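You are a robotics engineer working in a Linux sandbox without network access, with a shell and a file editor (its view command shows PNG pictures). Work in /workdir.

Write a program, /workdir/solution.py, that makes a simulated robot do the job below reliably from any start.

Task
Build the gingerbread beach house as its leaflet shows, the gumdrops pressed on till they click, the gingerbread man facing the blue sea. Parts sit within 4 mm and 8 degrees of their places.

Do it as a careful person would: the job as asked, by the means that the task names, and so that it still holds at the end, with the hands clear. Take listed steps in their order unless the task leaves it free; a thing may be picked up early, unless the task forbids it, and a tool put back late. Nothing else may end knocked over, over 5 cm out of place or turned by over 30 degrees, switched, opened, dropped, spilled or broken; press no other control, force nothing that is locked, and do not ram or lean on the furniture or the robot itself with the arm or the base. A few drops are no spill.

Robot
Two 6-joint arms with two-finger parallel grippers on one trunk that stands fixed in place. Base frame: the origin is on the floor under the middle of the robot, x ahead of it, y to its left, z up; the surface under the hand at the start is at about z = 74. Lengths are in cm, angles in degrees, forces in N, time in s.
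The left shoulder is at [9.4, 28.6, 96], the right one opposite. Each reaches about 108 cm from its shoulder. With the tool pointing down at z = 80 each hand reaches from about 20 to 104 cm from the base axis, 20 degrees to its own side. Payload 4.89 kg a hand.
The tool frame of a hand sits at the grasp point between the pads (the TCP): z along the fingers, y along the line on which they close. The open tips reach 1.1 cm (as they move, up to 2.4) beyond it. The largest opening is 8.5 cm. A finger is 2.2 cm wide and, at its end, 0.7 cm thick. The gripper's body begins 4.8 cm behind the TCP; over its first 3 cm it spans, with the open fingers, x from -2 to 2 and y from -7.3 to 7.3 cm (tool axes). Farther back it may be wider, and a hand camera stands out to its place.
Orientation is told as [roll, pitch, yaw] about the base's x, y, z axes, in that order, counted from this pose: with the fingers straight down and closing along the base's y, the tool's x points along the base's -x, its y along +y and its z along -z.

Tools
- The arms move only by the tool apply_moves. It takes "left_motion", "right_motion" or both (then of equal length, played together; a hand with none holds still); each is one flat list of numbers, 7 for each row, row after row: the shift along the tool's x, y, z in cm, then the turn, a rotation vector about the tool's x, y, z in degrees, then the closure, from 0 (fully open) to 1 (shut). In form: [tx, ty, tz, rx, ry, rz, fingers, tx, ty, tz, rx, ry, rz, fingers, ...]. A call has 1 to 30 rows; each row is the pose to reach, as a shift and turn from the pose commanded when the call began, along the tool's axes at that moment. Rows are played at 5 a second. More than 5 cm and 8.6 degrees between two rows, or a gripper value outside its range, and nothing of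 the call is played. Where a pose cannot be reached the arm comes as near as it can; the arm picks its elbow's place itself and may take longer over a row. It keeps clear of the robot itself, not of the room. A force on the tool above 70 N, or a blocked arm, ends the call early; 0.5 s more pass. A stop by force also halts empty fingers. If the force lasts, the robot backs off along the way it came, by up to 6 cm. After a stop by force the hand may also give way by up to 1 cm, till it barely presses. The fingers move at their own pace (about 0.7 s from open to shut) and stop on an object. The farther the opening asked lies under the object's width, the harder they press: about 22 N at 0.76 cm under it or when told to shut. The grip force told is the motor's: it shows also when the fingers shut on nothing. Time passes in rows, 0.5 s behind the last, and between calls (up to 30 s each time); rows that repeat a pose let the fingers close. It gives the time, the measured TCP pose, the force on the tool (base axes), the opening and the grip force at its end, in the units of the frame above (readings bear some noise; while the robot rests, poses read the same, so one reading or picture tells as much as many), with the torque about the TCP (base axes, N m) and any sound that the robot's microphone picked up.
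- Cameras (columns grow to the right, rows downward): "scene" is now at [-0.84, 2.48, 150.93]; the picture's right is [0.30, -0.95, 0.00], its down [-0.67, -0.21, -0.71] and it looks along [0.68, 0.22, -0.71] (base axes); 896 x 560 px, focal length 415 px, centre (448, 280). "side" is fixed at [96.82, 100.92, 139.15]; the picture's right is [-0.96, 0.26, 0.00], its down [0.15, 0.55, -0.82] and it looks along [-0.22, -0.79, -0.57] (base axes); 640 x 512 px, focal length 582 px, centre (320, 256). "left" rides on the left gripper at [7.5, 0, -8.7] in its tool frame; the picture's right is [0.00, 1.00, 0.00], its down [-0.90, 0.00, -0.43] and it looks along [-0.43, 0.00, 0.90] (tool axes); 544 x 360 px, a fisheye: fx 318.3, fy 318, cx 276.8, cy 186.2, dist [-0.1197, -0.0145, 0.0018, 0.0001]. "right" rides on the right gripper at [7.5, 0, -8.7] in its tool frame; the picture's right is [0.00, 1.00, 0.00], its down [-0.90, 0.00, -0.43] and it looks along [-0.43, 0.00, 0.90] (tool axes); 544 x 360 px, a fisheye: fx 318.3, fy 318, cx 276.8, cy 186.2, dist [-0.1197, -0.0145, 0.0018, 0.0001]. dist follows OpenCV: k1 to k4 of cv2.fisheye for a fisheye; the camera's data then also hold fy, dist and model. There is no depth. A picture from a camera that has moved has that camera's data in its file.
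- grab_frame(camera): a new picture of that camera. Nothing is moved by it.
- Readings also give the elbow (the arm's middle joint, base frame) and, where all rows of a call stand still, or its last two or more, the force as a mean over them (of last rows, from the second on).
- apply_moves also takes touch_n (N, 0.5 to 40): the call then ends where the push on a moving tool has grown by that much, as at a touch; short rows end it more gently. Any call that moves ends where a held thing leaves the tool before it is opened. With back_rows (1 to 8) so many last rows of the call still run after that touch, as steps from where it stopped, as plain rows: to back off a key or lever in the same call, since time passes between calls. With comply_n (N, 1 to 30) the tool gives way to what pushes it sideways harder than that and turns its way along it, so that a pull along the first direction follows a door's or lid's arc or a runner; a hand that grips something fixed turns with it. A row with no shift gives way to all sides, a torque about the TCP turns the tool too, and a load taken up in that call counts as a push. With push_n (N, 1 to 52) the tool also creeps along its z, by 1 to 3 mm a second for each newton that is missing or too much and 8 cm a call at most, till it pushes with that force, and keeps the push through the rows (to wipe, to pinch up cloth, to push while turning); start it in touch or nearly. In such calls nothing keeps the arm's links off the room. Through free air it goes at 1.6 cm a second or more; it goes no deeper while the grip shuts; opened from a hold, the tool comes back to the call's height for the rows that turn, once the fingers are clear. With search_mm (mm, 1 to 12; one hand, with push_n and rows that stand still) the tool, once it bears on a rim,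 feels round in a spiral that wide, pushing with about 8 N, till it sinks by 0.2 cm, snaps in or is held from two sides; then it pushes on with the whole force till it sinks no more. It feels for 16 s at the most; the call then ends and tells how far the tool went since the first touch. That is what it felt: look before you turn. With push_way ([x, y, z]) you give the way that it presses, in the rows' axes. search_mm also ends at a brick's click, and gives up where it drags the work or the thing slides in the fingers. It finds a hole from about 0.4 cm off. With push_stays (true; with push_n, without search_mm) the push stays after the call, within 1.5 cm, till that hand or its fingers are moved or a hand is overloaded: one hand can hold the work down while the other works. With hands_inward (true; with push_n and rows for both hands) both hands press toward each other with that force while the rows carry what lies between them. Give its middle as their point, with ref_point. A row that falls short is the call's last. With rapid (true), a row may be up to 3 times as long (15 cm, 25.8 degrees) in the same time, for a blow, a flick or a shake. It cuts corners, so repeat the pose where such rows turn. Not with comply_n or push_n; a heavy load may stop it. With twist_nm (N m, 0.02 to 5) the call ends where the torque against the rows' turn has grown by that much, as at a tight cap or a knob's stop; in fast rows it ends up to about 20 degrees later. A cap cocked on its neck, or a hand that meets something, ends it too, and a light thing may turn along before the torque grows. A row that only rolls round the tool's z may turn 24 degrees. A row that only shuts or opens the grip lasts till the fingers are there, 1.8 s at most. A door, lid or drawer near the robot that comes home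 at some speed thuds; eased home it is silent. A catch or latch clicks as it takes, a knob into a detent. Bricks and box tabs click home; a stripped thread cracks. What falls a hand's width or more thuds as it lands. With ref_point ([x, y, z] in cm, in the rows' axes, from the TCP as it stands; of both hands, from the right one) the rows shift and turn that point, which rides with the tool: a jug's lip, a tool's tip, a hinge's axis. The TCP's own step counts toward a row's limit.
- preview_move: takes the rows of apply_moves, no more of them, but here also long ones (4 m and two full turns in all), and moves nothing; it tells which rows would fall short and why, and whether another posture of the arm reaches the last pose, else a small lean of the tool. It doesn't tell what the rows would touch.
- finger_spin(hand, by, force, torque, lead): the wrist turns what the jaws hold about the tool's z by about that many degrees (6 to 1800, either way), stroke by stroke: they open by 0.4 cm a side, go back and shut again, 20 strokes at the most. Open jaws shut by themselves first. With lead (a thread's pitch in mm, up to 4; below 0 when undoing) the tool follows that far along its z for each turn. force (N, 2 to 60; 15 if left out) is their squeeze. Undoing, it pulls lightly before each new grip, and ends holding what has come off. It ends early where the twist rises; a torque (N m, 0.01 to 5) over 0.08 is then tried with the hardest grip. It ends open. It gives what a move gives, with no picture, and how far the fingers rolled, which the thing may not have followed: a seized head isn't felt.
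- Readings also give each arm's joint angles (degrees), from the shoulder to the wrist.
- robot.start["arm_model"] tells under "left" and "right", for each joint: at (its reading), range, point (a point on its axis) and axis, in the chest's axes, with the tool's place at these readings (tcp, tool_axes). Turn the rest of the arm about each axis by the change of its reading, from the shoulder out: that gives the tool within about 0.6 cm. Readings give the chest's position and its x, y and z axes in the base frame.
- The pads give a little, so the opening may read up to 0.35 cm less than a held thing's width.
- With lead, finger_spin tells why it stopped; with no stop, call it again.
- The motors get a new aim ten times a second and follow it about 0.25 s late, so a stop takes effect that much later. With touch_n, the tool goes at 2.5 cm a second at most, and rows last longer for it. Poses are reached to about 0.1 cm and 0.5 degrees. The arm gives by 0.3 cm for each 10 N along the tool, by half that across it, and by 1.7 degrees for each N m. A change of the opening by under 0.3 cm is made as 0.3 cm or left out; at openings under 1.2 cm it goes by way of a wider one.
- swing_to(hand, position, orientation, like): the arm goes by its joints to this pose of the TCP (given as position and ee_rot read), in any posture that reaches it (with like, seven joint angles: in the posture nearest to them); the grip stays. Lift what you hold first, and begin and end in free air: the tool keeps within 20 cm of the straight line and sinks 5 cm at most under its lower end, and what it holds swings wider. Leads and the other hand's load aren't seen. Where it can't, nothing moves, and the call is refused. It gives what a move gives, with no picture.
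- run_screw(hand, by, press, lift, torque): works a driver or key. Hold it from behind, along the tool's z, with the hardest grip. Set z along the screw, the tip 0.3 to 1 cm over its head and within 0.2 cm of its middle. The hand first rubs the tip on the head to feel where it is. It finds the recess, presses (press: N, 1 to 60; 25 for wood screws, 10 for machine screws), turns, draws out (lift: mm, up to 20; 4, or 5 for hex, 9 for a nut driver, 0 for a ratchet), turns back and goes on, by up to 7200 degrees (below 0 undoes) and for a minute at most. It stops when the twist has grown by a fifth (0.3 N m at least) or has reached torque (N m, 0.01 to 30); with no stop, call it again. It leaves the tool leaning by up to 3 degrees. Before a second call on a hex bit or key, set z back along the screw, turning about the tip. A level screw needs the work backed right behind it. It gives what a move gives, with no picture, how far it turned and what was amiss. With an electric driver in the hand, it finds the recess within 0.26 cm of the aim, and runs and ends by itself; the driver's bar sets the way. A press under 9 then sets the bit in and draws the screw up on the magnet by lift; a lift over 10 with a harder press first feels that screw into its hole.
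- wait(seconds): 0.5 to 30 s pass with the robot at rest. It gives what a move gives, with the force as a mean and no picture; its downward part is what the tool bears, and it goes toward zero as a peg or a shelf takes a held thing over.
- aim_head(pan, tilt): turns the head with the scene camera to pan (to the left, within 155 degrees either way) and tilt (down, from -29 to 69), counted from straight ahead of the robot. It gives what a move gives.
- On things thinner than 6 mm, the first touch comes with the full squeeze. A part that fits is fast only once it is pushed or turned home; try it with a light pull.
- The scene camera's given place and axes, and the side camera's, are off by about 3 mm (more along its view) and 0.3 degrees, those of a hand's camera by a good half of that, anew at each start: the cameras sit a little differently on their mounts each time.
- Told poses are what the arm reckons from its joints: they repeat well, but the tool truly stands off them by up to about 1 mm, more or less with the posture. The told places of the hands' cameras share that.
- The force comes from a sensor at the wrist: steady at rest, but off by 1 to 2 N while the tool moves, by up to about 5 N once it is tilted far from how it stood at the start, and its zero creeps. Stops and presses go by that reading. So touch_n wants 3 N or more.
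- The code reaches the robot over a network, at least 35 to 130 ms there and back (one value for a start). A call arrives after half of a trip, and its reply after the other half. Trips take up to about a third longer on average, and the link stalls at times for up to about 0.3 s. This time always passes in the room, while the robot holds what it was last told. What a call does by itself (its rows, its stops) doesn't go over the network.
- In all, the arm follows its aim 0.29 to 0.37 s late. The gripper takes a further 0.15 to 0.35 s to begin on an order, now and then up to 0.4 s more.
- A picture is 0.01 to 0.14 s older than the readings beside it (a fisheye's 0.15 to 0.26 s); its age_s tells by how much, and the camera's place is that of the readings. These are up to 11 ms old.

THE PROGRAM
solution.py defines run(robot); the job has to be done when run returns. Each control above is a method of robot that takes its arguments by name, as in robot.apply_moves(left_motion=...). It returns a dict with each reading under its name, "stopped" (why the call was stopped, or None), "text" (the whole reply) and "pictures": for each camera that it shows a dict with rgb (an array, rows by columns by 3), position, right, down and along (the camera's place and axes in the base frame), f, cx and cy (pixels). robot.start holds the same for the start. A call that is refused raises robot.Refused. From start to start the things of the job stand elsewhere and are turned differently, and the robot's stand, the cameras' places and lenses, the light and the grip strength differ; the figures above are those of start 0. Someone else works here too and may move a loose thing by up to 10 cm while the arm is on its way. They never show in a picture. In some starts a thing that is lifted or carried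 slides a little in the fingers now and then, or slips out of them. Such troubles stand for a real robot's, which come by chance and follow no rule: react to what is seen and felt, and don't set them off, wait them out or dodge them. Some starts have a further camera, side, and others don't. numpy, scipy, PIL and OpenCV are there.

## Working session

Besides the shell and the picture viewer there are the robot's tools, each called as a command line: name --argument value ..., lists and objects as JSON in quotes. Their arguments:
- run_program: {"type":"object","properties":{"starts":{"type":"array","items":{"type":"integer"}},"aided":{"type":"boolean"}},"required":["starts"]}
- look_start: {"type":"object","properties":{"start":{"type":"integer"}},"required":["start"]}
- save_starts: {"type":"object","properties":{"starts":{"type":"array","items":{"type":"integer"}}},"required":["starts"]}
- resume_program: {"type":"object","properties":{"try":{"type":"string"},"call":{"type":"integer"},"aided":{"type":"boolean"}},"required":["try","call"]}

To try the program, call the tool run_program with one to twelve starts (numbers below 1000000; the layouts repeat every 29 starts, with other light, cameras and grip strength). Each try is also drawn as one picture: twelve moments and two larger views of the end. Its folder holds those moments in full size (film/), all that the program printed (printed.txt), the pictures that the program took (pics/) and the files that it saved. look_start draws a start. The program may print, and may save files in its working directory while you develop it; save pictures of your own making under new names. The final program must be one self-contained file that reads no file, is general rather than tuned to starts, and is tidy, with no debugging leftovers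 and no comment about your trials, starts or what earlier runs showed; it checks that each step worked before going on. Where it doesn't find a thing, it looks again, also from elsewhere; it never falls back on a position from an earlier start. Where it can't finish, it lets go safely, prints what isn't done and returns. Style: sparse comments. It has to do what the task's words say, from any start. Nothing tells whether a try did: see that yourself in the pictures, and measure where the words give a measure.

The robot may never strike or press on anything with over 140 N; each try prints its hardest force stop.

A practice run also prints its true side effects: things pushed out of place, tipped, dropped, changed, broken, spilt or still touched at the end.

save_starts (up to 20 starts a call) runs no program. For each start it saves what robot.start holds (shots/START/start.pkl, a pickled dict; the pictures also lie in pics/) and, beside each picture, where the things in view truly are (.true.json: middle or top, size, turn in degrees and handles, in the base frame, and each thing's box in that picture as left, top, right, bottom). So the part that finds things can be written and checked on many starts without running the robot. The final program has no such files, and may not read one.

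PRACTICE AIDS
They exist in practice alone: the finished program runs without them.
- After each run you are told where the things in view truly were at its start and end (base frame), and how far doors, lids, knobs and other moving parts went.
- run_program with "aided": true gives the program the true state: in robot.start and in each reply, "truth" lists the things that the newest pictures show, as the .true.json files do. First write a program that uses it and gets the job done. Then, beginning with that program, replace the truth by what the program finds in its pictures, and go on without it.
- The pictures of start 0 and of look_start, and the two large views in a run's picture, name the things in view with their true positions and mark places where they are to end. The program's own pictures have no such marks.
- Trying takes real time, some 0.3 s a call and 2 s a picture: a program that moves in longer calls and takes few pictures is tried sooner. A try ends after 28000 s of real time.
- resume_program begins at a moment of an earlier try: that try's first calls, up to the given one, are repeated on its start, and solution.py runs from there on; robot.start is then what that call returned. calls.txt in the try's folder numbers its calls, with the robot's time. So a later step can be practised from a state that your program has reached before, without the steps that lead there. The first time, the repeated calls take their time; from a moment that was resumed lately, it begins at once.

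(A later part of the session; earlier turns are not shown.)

View /workdir/v/a.png

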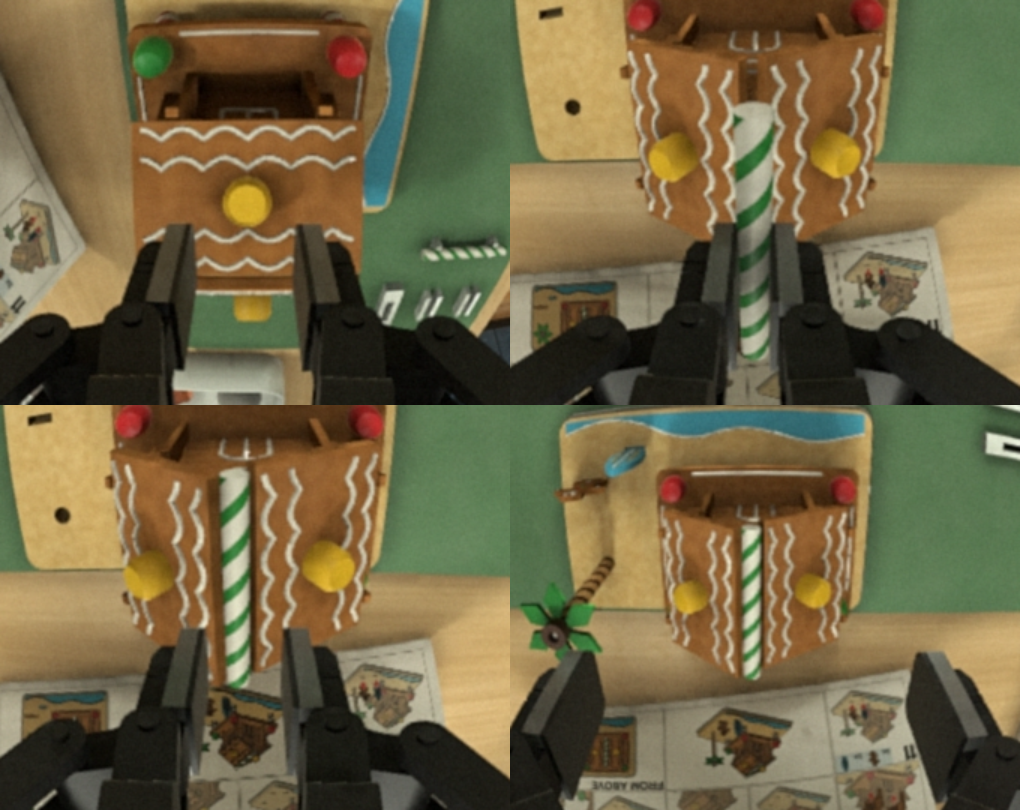

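```bash
cd /workdir; wc -l src/*.py; cat src/00_geom.py src/10_models.py
```

```text
   83 src/00_geom.py
  215 src/10_models.py
  157 src/20_motion.py
  345 src/30_vision.py
  132 src/40_plan.py
  255 src/50_task.py
  436 src/60_build.py
 1623 total
"""Builds the gingerbread beach house with the left arm, guided by that hand's camera."""
import copy
import itertools
from contextlib import suppress

import cv2
import numpy as np
from scipy import ndimage
from scipy.spatial import cKDTree
from scipy.spatial.transform import Rotation


class Setback(Exception):
    """Something went wrong that a new try may put right."""


class Trouble(Exception):
    """The job cannot go on."""


# ---------------------------------------------------------------- geometry (cm, degrees, 4x4 poses)

UP = np.array([0.0, 0.0, 1.0])
DOWNWARD = np.diag([-1.0, 1.0, -1.0, 1.0])


def frame(at=(0, 0, 0), yaw=0.0, pitch=0.0, roll=0.0):
    pose = np.eye(4)
    pose[:3, :3] = Rotation.from_euler("xyz", [roll, pitch, yaw], degrees=True).as_matrix()
    pose[:3, 3] = at
    return pose


def twist(vector):
    """The pose of a shift (cm) followed by a rotation vector (radians)."""
    pose = np.eye(4)
    pose[:3, :3] = Rotation.from_rotvec(vector[3:6]).as_matrix()
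    pose[:3, 3] = vector[:3]
    return pose


def inverse(pose):
    return np.linalg.inv(pose)


def apply(pose, points):
    return np.asarray(points) @ pose[:3, :3].T + pose[:3, 3]


def shifted(pose, by):
    pose = pose.copy()
    pose[:3, 3] += by
    return pose


def unit(vectors):
    return vectors / np.maximum(np.linalg.norm(vectors, axis=-1, keepdims=True), 1e-9)


def rotation_vector(pose):
    return Rotation.from_matrix(pose[:3, :3]).as_rotvec(degrees=True)


def difference(a, b):
    """Distance and angle between two poses."""
    step = inverse(a) @ b
    return np.linalg.norm(step[:3, 3]), np.linalg.norm(rotation_vector(step))


def heading(pose):
    return np.degrees(np.arctan2(pose[1, 0], pose[0, 0]))


def leaning(pose):
    """Angle between the pose's z axis and the vertical line."""
    return np.degrees(np.arccos(min(abs(pose[2, 2]), 1.0)))


def tool(at, yaw, tilt=0.0):
    """A tool pose whose fingers point down, leaning by tilt toward the direction yaw."""
    return frame(at, yaw, -tilt) @ DOWNWARD


# ---------------------------------------------------------------- the kit


class Prism:
    """A solid between two rings of corners."""

    def __init__(self, first, second, colour):
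        self.rings = np.array([first, second], float)
        self.colour = colour
        a, b = self.rings
        cap = unit(np.cross(a, np.roll(a, -1, 0)).sum(0))
        if cap @ (b - a).mean(0) < 0:
            self.rings, cap = self.rings[:, ::-1], -cap
        a, b = self.rings
        self.cap = cap
        self.sides = unit(np.cross(np.roll(a, -1, 0) - a, b - a))

    def contour(self, eye, spacing):
        """Points of the outline as seen from eye, with the edge's direction and its outward side."""
        a, b = self.rings
        sides, before = self.sides, np.roll(self.sides, 1, 0)
        front = ((eye - a) * sides).sum(1) > 0
        edges = [(a, b, sides + before, front != np.roll(front, 1))]
        for ring, cap in ((a, -self.cap), (b, self.cap)):
            edges.append((ring, np.roll(ring, -1, 0), sides + cap, front != ((eye - ring[0]) @ cap > 0)))
        start, end, out = (np.concatenate([edge[i][edge[3]] for edge in edges]) for i in range(3))
        return along_edges(start, end, out, spacing)

    def surface(self, spacing):
        a, b = (along_outline(ring, self.rings[0], spacing) for ring in self.rings)
        levels = np.linspace(0, 1, int(np.linalg.norm(b[0] - a[0]) / spacing) + 2)
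        points = [a + (b - a) * level for level in levels]
        across = unit(a[1] - a[0])
        axes = np.array([across, np.cross(self.cap, across)])
        for ring in self.rings:
            flat = (ring - ring.mean(0)) @ axes.T
            grid = itertools.product(*(np.arange(lo, hi, spacing) for lo, hi in zip(flat.min(0), flat.max(0))))
            inside = [p for p in grid if cv2.pointPolygonTest(flat.astype(np.float32), p, True) > 0.1]
            points.append(np.reshape(inside, (-1, 2)) @ axes + ring.mean(0))
        return np.concatenate(points)


class Dome:
    """A convex round solid, from the (radius, height) of its rings."""

    def __init__(self, profile, colour):
        self.colour = colour
        self.layers = [upright(circle(r), z, top, colour, narrow / r) for (r, z), (narrow, top) in zip(profile, profile[1:])]
        self.corners = np.concatenate([np.insert(circle(r), 2, z, 1) for r, z in profile])

    def contour(self, eye, spacing):
        rays = self.corners - eye
        axes = np.linalg.svd(rays.mean(0)[None])[2]
        flat = rays @ axes[1:].T / (rays @ axes[:1].T)
        ring = self.corners[cv2.convexHull(flat.astype(np.float32), returnPoints=False)[:, 0]]
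        return along_edges(ring, np.roll(ring, -1, 0), ring - self.corners.mean(0), 2 * spacing)

    def surface(self, spacing):
        return np.concatenate([layer.surface(spacing) for layer in self.layers])


class Opening:
    """The rim of a hole or slot in a level face, seen from above."""

    colour = "shade"

    def __init__(self, outline, height):
        self.ring = np.insert(outline, 2, height, 1)

    def contour(self, eye, spacing):
        ring = self.ring if unit(eye - self.ring[0])[2] > 0.3 else self.ring[:0]
        ahead = np.roll(ring, -1, 0)
        return along_edges(ring, ahead, np.cross(ahead - ring, UP), spacing)


def along_edges(start, end, out, spacing):
    counts = np.ceil(np.linalg.norm(end - start, axis=1) / spacing).astype(int)
    edge = np.repeat(np.arange(len(counts)), counts)
    share = (np.arange(len(edge)) - (np.cumsum(counts) - counts)[edge] + 0.5) / counts[edge]
    return start[edge] + (end - start)[edge] * share[:, None], unit(end - start)[edge], out[edge]


def along_outline(ring, gauge, spacing):
    counts = np.ceil(np.linalg.norm(np.roll(gauge, -1, 0) - gauge, axis=1) / spacing).astype(int)
    return np.concatenate([np.linspace(p, q, n, endpoint=False) for p, q, n in zip(ring, np.roll(ring, -1, 0), counts)])


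def circle(radius, at=(0, 0), corners=20):
    angles = np.linspace(0, 2 * np.pi, corners, endpoint=False)
    return np.c_[np.cos(angles), np.sin(angles)] * radius + at


def rectangle(length, width, at=(0, 0)):
    return np.array([[1, 1], [-1, 1], [-1, -1], [1, -1]]) * [length / 2, width / 2] + at


def upright(outline, bottom, top, colour, taper=1.0):
    return Prism(np.insert(outline, 2, bottom, 1), np.insert(outline * taper, 2, top, 1), colour)


def cookie(half, colour):
    """A flat cookie in the x-z plane, from the right half of its outline."""
    half = np.array(half, float)
    outline = np.concatenate([half, (half[half[:, 0] > 0] * [-1, 1])[::-1]])
    return Prism(np.insert(outline, 1, -0.3, 1), np.insert(outline, 1, 0.3, 1), colour)


class Kind:
    """A sort of part: its solids, its symmetry about z (0: round) and how it is gripped.

    widths maps the gripping directions to the width there (None: any direction); the pads
    cover the heights band; squeeze is how far under the width the fingers are sent; stand
    is its origin's height over the mat in the kit; cuts are the heights it is known by;
    flank is the height and width at which it is gripped when it has fallen over.
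    """

    def __init__(self, name, solids, symmetry, widths, band, squeeze, stand, cuts, openings=(), holder=None, flank=None):
        self.name, self.solids, self.symmetry = name, solids, symmetry
        self.widths, self.band, self.squeeze = widths, band, squeeze
        self.stand, self.cuts, self.flank = stand, cuts, flank
        self.holder = holder and upright(rectangle(*holder), -stand, HOLDER - stand, "white").surface(0.4)
        self.openings = list(openings)
        self.shapes = solids + self.openings
        self.cloud = np.concatenate([solid.surface(0.4) for solid in solids])
        low, high = self.cloud.min(0), self.cloud.max(0)
        self.middle, self.top, self.girth = (low + high) / 2, high[2], high[1]
        self.topples = bool(flank) or high[2] > 4 * high[1]

    def rests(self):
        """The ways it can rest on level ground, outside a holder."""
        standing = [frame((0, 0, -self.cloud[:, 2].min()))] * int(not (self.topples and self.symmetry))
        return standing + [frame((0, 0, self.girth), roll=90) @ frame(-self.middle)] * int(self.topples)


class Step:
    """A step of the leaflet: a part's place on the board and the kind of part that carries it.

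    rim is how far over its place the part meets its hole or pin (0: it just rests there);
    drop is how far over its place the fingers have to let it go.
    """

    def __init__(self, kind, place, base, rim, drop=0.0):
        self.kind, self.place, self.base, self.rim, self.drop = kind, place, base, rim, drop


def leaves():
    blade = np.array([[0.8, 0.3], [0.8, -0.3], [2.0, -0.8], [3.3, 0.0], [2.0, 0.8]])
    return [upright(blade @ frame(yaw=60 * i)[:2, :2].T, 0, 0.45, "green") for i in range(6)]


def gumdrop(colour):
    solids = [Dome([(0.86, 0), (0.845, 0.92), (0.7, 1.36), (0.41, 1.65)], colour)]
    return Kind(colour + " gumdrop", solids, 0, {None: 1.75}, (0.25, 1.1), 0.42, 0.0, (0.5,), flank=(2.05, 1.75))


HOLDER, MAT = 1.15, 0.9
CORNERS = [(-5.7, 4.5), (-5.7, -4.5), (5.7, 4.5), (5.7, -4.5)]
FLAT = {0: 0.6, 180: 0.6}
STILT = Kind("stilt", [upright(circle(0.7), 0, 4.5, "candy"), upright(circle(0.275), 4.5, 6.0, "white")],
             0, {None: 1.4}, (2.3, 4.5), 0.55, 0.0, (3.2, 4.2), holder=(2.0, 2.0), flank=(4.1, 1.4))
DECK = Kind("deck", [upright(rectangle(14, 11.6), 0, 0.6, "brown"), upright(rectangle(2.8, 1.6), 0.6, 2.2, "dark")],
            2, {0: 1.6, 180: 1.6, 90: 2.8, 270: 2.8}, (0.85, 2.2), 0.35, 0.0, (0.5, 1.5),
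            [Opening(circle(0.35, at, 12), 0.6) for at in CORNERS]
            + [Opening(rectangle(3.3, 0.68, (0, y)), 0.6) for y in (-2.8, 2.8)])
RED_DROP, GREEN_DROP = gumdrop("red"), gumdrop("green")
GABLE = Kind("gable", [cookie([(1.5, -0.9), (1.6, -0.6), (1.6, 0), (4.6, 0), (4.6, 2.4), (5.1, 4.6), (5.8, 5.3),
                               (5.45, 5.7), (5.05, 5.06), (3.5, 6.15), (3.5, 2.5), (2.85, 2.5), (2.85, 6.0),
                               (2.65, 6.75), (0, 8.6)], "brown")],
             2, FLAT, (5.8, 8.2), 0.45, 1.1, (0.9, 1.9, 3.4, 5.4, 6.9), holder=(7.0, 2.0))
WALL = Kind("wall", [cookie([(2.35, 0), (2.45, 0.5), (2.45, 2.5), (3.15, 2.5), (3.15, 0.5), (3.25, 0), (4.2, 0),
                             (4.2, 5.5)], "brown")],
            2, FLAT, (3.4, 5.5), 0.45, 0.0, (3.0, 4.0, 5.0), holder=(4.2, 2.0))
ROOF = Kind("roof", [upright(rectangle(8.8, 5.9), 0, 0.5, "iced"), upright(circle(0.8), 0.5, 1.9, "yellow")],
            2, {None: 1.6}, (0.7, 1.9), 0.36, 0.0, (0.45, 1.3))
RIDGE = Kind("ridge", [Prism(np.insert(circle(0.45), 0, -4.4, 1), np.insert(circle(0.45), 0, 4.4, 1), "mint")],
             2, {0: 0.9, 180: 0.9}, (-0.5, 0.45), 0.28, 1.3, (0.0,), holder=(7.0, 1.8))
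RIDGE.holder = RIDGE.holder[abs(RIDGE.holder[:, 0]) > 2.2]
TRUNK = Kind("palm trunk", [upright(circle(0.6), 0, 12.2, "bark"), upright(circle(0.275), 12.2, 13.4, "white")],
             0, {None: 1.2}, (8.8, 12.2), 0.42, 0.0, (3.0, 5.0, 8.0, 9.0, 11.0), holder=(1.9, 1.9), flank=(9.5, 1.2))
PALM = Kind("palm top", leaves() + [upright(circle(0.87), 0, 1.5, "dark")], 6, {None: 1.7}, (0.65, 1.5), 0.35,
            0.0, (0.4, 1.3), [Opening(circle(0.35, corners=12), 1.5)])
MAN = Kind("gingerbread man", [cookie([(0.8, -0.9), (0.9, 0), (1.55, 0), (1.5, 0.5), (0.9, 2.3), (1.0, 2.7), (1.9, 2.65),
                                       (2.2, 3.0), (2.0, 3.55), (0.65, 3.95), (0.95, 4.4), (0.95, 4.95), (0.55, 5.45),
                                       (0, 5.6)], "brown")],
           1, FLAT, (3.2, 5.4), 0.45, 1.1, (0.9, 1.9, 3.2, 4.7), holder=(3.6, 1.9), flank=(4.85, 1.9))
SURFBOARD = Kind("surfboard", [cookie([(0.65, 0), (0.85, 1.35), (1.15, 2.85), (1.3, 3.85), (1.2, 4.85), (0.95, 5.85),
                                       (0.5, 6.85), (0, 7.5)], "blue")],
                 2, FLAT, (4.6, 7.0), 0.45, 0.0, (2.0, 3.0, 4.0, 5.0), holder=(3.4, 1.9), flank=(4.1, 2.6))

# The board's frame: under the middle of the house, on the sand; the sea lies toward -y.
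PALM_HOLE, MAN_SLOT, SURF_SLOT = (12.6, 2.6), (13.4, -4.4), (9.6, -6.8)
SOCKET, FLOOR, APEX, PITCH = 1.2, 3.9, 12.5, 35.0
BOARD = Kind("board", [upright(rectangle(24.8, 14.2, (3.6, 0.9)), -1.6, 0, "sand"),
                       upright(rectangle(23.6, 2.0, (3.6, -7.4)), -1.6, 0, "blue")], 1, {}, None, 0, 1.6, (0.0,),
             [Opening(circle(0.74, at), 0) for at in CORNERS] + [Opening(circle(0.64, PALM_HOLE), 0)]
             + [Opening(rectangle(1.9, 0.68, MAN_SLOT), 0), Opening(rectangle(1.7, 0.68, SURF_SLOT), 0)])


def roof_place(side):
    return frame((0, 0, APEX), 90 * side) @ frame(roll=PITCH) @ frame((0, -3.2, 0))


STEPS = (
    [Step(STILT, frame((*at, -SOCKET)), BOARD, SOCKET) for at in CORNERS]
    + [Step(DECK, frame((0, 0, FLOOR - 0.6)), BOARD, 1.5)]
    + [Step(RED_DROP if at[1] < 0 else GREEN_DROP, frame((*at, FLOOR)), DECK, 0.9) for at in CORNERS]
    + [Step(GABLE, frame((0, y, FLOOR)), DECK, 0.9) for y in (2.8, -2.8)]
    + [Step(WALL, frame((x, 0, FLOOR), 90), DECK, 6.6) for x in (-3.2, 3.2)]
    + [Step(ROOF, roof_place(side), DECK, 0) for side in (-1, 1)]
    + [Step(RIDGE, frame((0, 0, APEX + 0.5), 90), DECK, 0, drop=0.4)]
    + [Step(TRUNK, frame((*PALM_HOLE, -SOCKET)), BOARD, SOCKET), Step(PALM, frame((*PALM_HOLE, 11.0), 30), TRUNK, 1.2)]
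    + [Step(MAN, frame((*MAN_SLOT, 0)), BOARD, 0.9), Step(SURFBOARD, frame((*SURF_SLOT, -SOCKET)), BOARD, SOCKET)]
)
```

```bash
cd /workdir; cat src/50_task.py
```

```text
# ---------------------------------------------------------------- the workshop: finding and moving things


class Part:
    """A part where it was last seen; below floor it is hidden, and it comes free when lifted by sunk."""

    def __init__(self, kind, pose, share, floor):
        self.kind, self.pose, self.share, self.floor = kind, pose, share, floor
        self.home = pose if floor else None
        self.sunk = max(floor - self.cloud()[:, 2].min(), 0)
        self.step, self.lost = None, False

    def cloud(self):
        return apply(self.pose, self.kind.cloud)

    def middle(self):
        return apply(self.pose, self.kind.middle)


class Workshop:
    """Knows where things are and moves the hand among them."""

    def __init__(self, robot):
        self.robot = robot
        self.hand = Hand(robot, "left")
        self.mount = inverse(self.hand.pose) @ View(robot.start["pictures"]["left"]).told
        self.fix, self.balance = np.eye(4), 1.0
        self.ground = 74.9
        self.board = self.mat = self.held = self.in_hand = self.grasp = None
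        self.snags = []
        self.parts, self.fixed, self.clutter = [], [np.zeros((1, 3))], np.zeros((0, 3))

    def things(self, but=None):
        return np.concatenate(self.fixed + [self.others(but)])

    def others(self, but):
        return np.concatenate([np.zeros((1, 3))] + [part.cloud() for part in self.parts if part is not but and not part.lost])

    def unblocked(self, views, part):
        target, others = part.cloud(), self.others(part)
        return [view.unblocked(target, others) for view in views]

    def floor(self, points, margin):
        return self.ground - MAT * (outside_by(self.mat, points) > margin)

    def site(self, but, spots, rise):
        return Site(self.things(but), self.clutter, self.floor, self.snags, np.array(spots), rise)

    # ---- moving

    def room_check(self):
        """A test of whether the hand and its load have room at a pose."""
        things, opening = self.things(self.held), max(self.hand.opening, self.hand.width)
        cloud = np.concatenate([things, self.clutter])
        tree = cKDTree(cloud)
        load = apply(self.in_hand, self.held.kind.cloud[::3]) if self.held else np.zeros((0, 3))

        def clear(pose):
            carried = apply(pose, load)
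            return (min(height_over(pose, opening, self.ground)) > 1.0 and clearances(pose, opening, cloud).min() > 1.0
                    and wrist_room(pose, things[::4], self.ground + 4) > 0 and (carried[:, 2] > self.ground + 1.5).all()
                    and np.isinf(tree.query(carried, distance_upper_bound=1.5)[0]).all())

        return clear

    def go(self, poses, **options):
        """Follows the poses; any stop is a setback."""
        done = self.hand.follow(poses, **options)
        self.check_hold()
        if not done:
            raise Setback("the hand was stopped on its way")

    def check_hold(self):
        if self.held and not self.hand.holds():
            part, self.held = self.held, None
            part.pose, part.lost = self.hand.pose @ self.in_hand, True
            raise Setback(f"the {part.kind.name} left the fingers")

    def travel(self, goal):
        """Goes up, across and down, no higher than the things on the way call for."""
        start, clear = self.hand.pose, self.room_check()
        for lift in np.arange(0, 27, 1.5):
            level = min(start[2, 3], goal[2, 3]) + lift
            first, last = (within_reach(shifted(pose, max(level - pose[2, 3], 0) * UP)) for pose in (start, goal))
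            if all(clear(within_reach(pose)) for pose in between(first, last, 1.5)):
                break
        rise = between(start, first, 3) if difference(start, first)[0] > 0.01 else []
        self.go(rise + [within_reach(pose) for pose in between(first, last, 4)] + between(last, goal, 2.5) + [goal])

    # ---- looking

    def snap(self):
        view = View(self.robot.grab_frame(camera="left")["pictures"]["left"], self.balance)
        view.pose = view.told @ self.fix
        view.hide_fingers(view.told @ inverse(self.mount), self.hand.width)
        return view

    def look_from(self, pose):
        clear = self.room_check()
        for _ in range(20):
            pose = within_reach(pose)
            if clear(pose):
                break
            pose = shifted(pose, UP)
        self.travel(pose)
        return self.snap()

    def look_at(self, point, yaw, distance, tilt=0):
        """Takes a picture with the camera aimed at the point."""
        for more in range(0, 22, 3):
            pose = tool((0, 0, 0), yaw, tilt + more * np.sign(np.cos(np.radians(yaw))))
            pose = shifted(pose, point - apply(pose @ self.mount, (0, 0, distance)))
            if reachable(pose, 0.5):
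                break
        return self.look_from(pose)

    def beside(self, pose):
        """A pose some way to the side, for a second view of what lies under this one."""
        clear = self.room_check()
        sides = [shifted(pose @ frame((0, y, 0)), 2 * UP) for y in (-8, 8)]
        return min(sides, key=lambda side: (not reachable(side), not clear(side), difference(side, self.hand.pose)[0]))

    def spot_board(self, slices):
        slices.free[outside_by(self.mat, slices.points) > 0] = 0
        matches = slices.find(BOARD, frame((0, 0, self.ground + BOARD.stand)))
        if not matches:
            raise Trouble("the board is not in sight")
        return matches[0][1]

    def glance(self):
        """Finds the mat and the board roughly, with the head's camera."""
        view = View(self.robot.grab_frame(camera="scene")["pictures"]["scene"])
        balance_on_mat([view])
        slices = Slices([view], frame((75, 20, 0)), 100, 120, 0.5)
        self.mat = slices.mat(self.ground)
        return self.spot_board(slices)

    def find_board(self):
        """Finds the board and calibrates the hand's camera on it; gives the views taken."""
        Hand(self.robot, "right").move(tool((40, -40, 110), 0))
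        self.travel(tool(ASIDE, 0))
        board = self.glance()
        for _ in range(3):
            aimed = board
            views = [self.look_at(apply(aimed, (3.6, -0.8, 0)), yaw, distance, tilt) for yaw, distance, tilt in (
                (100, 24, 0), (55, 23, -10), (5, 23, 0), (-45, 22, -15), (-45, 27, 15), (-100, 23, 0), (-150, 24, -10))]
            self.balance *= balance_on_mat(views)
            board = self.spot_board(Slices(views, aimed, 64, 64))
            sand = apply(board, np.insert(np.mgrid[-3:3:0.5, -3:3:0.5].reshape(2, -1).T, 2, 0, 1))
            self.balance *= balance_on(views, SAND, np.concatenate([pick(view.rgb, view.project(sand))[:, 0] for view in views]))
            board = refine(BOARD.openings, board, views, freedom(1.5, (0, 0, 5)), 1.2)[0]
            board, fix, share = calibrate(board, views)
            log('board', board[:3, 3], heading(board), fix[:3, 3], share, difference(aimed, board))
            if share > 0.8 and difference(aimed, board)[0] < 5:
                self.board, self.fix, self.ground = board, fix, board[2, 3] - BOARD.stand
                self.fixed = [apply(board, BOARD.cloud)]
                return views
        raise Trouble("the board was not found")

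    def scan_mat(self, views=()):
        """Looks the whole mat over from three directions."""
        sides = np.roll(self.mat, -1, 0) - self.mat
        lengths = np.linalg.norm(sides, axis=1)
        long = sides[lengths.argmax()]
        centre = frame((*self.mat.mean(0), self.ground), np.degrees(np.arctan2(long[1], long[0])))
        if centre[0, 1] < 0:
            centre = centre @ frame(yaw=180)
        length, width, views = lengths.max(), lengths.min(), list(views)
        spots = [(0.4, 0.25, 0), (0.35, -0.3, 0), (0.1, -0.1, 0), (-0.25, -0.25, 0)]
        spots += [(x, y, 90) for y, order in ((0.25, 1), (-0.25, -1)) for x in np.linspace(0.4, -0.4, 5)[::order]]
        spots += [(0.42, -0.25, 180), (0.3, 0.25, 180), (0.05, -0.3, 180), (-0.3, -0.35, 180), (-0.35, -0.05, 180), (-0.3, 0.2, 180)]
        for x, y, turn in spots:
            views.append(self.look_at(apply(centre, (x * length, y * width, 0)), (heading(centre) + turn + 180) % 360 - 180, 29))
        return Slices(views, centre, length + 14, width + 14), length, width

    def sightings(self, kind, slices, rests, count):
        """The likeliest parts of a kind in the slices that are not known yet; rests pairs poses with floors."""
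        matches = [(*match, floor) for rest, floor in rests for match in slices.find(kind, rest, count + 3)]
        rated, others = [], cKDTree(self.others(None))
        for score, pose, floor in sorted(matches, key=lambda match: -match[0])[:count + 1 + 2 * len(rests)]:
            views = self.unblocked(nearest_views(slices.views, apply(pose, kind.middle), 7), Part(kind, pose, 0, floor))
            if len(views) >= 2:
                part = Part(kind, *settle(kind, pose, views, floor), floor)
                cloud = part.cloud()
                if np.mean(others.query(cloud[cloud[:, 2] > np.median(cloud[:, 2]) - 0.01])[0] < 0.35) < 0.15:
                    rated.append((score * part.share ** 2, part))
        log('sightings', kind.name, [(round(float(m), 2), round(float(p.share), 2)) for m, p in rated])
        found = []
        for merit, part in sorted(rated, key=lambda entry: -entry[0]):
            known = [other for other in self.parts + found if other.kind is kind and not other.lost]
            if part.share > 0.5 and all(np.linalg.norm(other.middle() - part.middle()) > 1.2 + kind.girth for other in known):
                found.append(part)
        if kind is MAN:
            for part in found[:count]:
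                part.pose = face_forward(part.pose, nearest_views(slices.views, part.middle(), 14))
                part.home = part.pose if part.floor else None
        return found[:count]

    def as_packed(self, kind):
        return frame((0, 0, self.ground + kind.stand)), 0.0 if kind.holder is None else self.ground + min(HOLDER + 0.15, kind.top + 0.4)

    def survey(self, views):
        """Finds the parts of the kit and what stands round the mat."""
        slices, length, width = self.scan_mat(views)
        self.mat = slices.mat(self.ground)
        slices.free[outside_by(self.mat, slices.points) > 6] = 0
        slices.exclude(self.fixed[0])
        for kind in (DECK, ROOF, PALM, GABLE, WALL, SURFBOARD, TRUNK, MAN, STILT, RIDGE, RED_DROP, GREEN_DROP):
            for part in self.sightings(kind, slices, [self.as_packed(kind)], sum(step.kind is kind for step in STEPS)):
                log('found', kind.name, part.share, unkit(part.pose[:3, 3]), heading(part.pose), leaning(part.pose))
                self.parts.append(part)
                slices.exclude(part.cloud())
                if part.home is not None:
                    self.fixed.append(apply(part.home, kind.holder))
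        self.map_clutter(Slices(slices.views, slices.centre, length + 40, width + 40, 1.0), width)

    def map_clutter(self, slices, width):
        """Whatever is not bare table beside and behind the mat counts as tall."""
        for part in self.parts:
            slices.exclude(part.cloud(), 2.0)
        behind = apply(inverse(slices.centre), slices.points)[..., 1] > 3 - width / 2
        taken = (slices.cut("sand", self.ground - MAT) < 0.45) & (outside_by(self.mat, slices.points) > 1)
        depth = ndimage.distance_transform_edt(ndimage.binary_opening(taken & behind & (slices.free > 0), iterations=2))
        self.clutter = np.concatenate([
            slices.points[(depth >= ring) & (depth < ring + 1.2)] * [1, 1, 0] + (self.ground + height) * UP
            for height in range(0, 33, 2) for ring in [max(1, (height - 6) / 2.5)]])

    def search(self, kind, part=None):
        """Looks for a missing part round where it last was, then all over the mat; tells whether it is found."""
        self.hand.opening = FULL_OPENING
        levels = [self.ground - MAT, self.ground, self.board[2, 3]]
        if any(other.kind is DECK and other.step for other in self.parts):
            levels.append(self.board[2, 3] + FLOOR)
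        rests = [(shifted(rest, level * UP), 0.0) for rest in kind.rests() for level in levels]
        if kind.holder is not None:
            rests.append(self.as_packed(kind))
        found, views = [], []
        if part:
            spot = np.array([*part.middle()[:2], self.ground + 1])
            ways = [(70, 0), (15, 10), (-15, -15), (-70, 0), (-125, 0)]
            views = [self.look_at(spot, yaw, 28, tilt) for yaw, tilt in ways[::1 if tool_angles(self.hand.pose)[0] > -30 else -1]]
            found = self.sightings(kind, Slices(views, frame(spot), 44, 44), rests, 1)
        found = found or self.sightings(kind, self.scan_mat(views)[0], rests, 1)
        if not found:
            return False
        if part:
            self.parts.remove(part)
            found[0].home = part.home
            if np.linalg.norm(found[0].middle() - part.middle()) < 0.3:
                found[0].share = min(found[0].share, part.share) / 2
        log('refound', kind.name, found[0].share, unkit(found[0].middle()), heading(found[0].pose), leaning(found[0].pose))
        self.parts.append(found[0])
        return True
```

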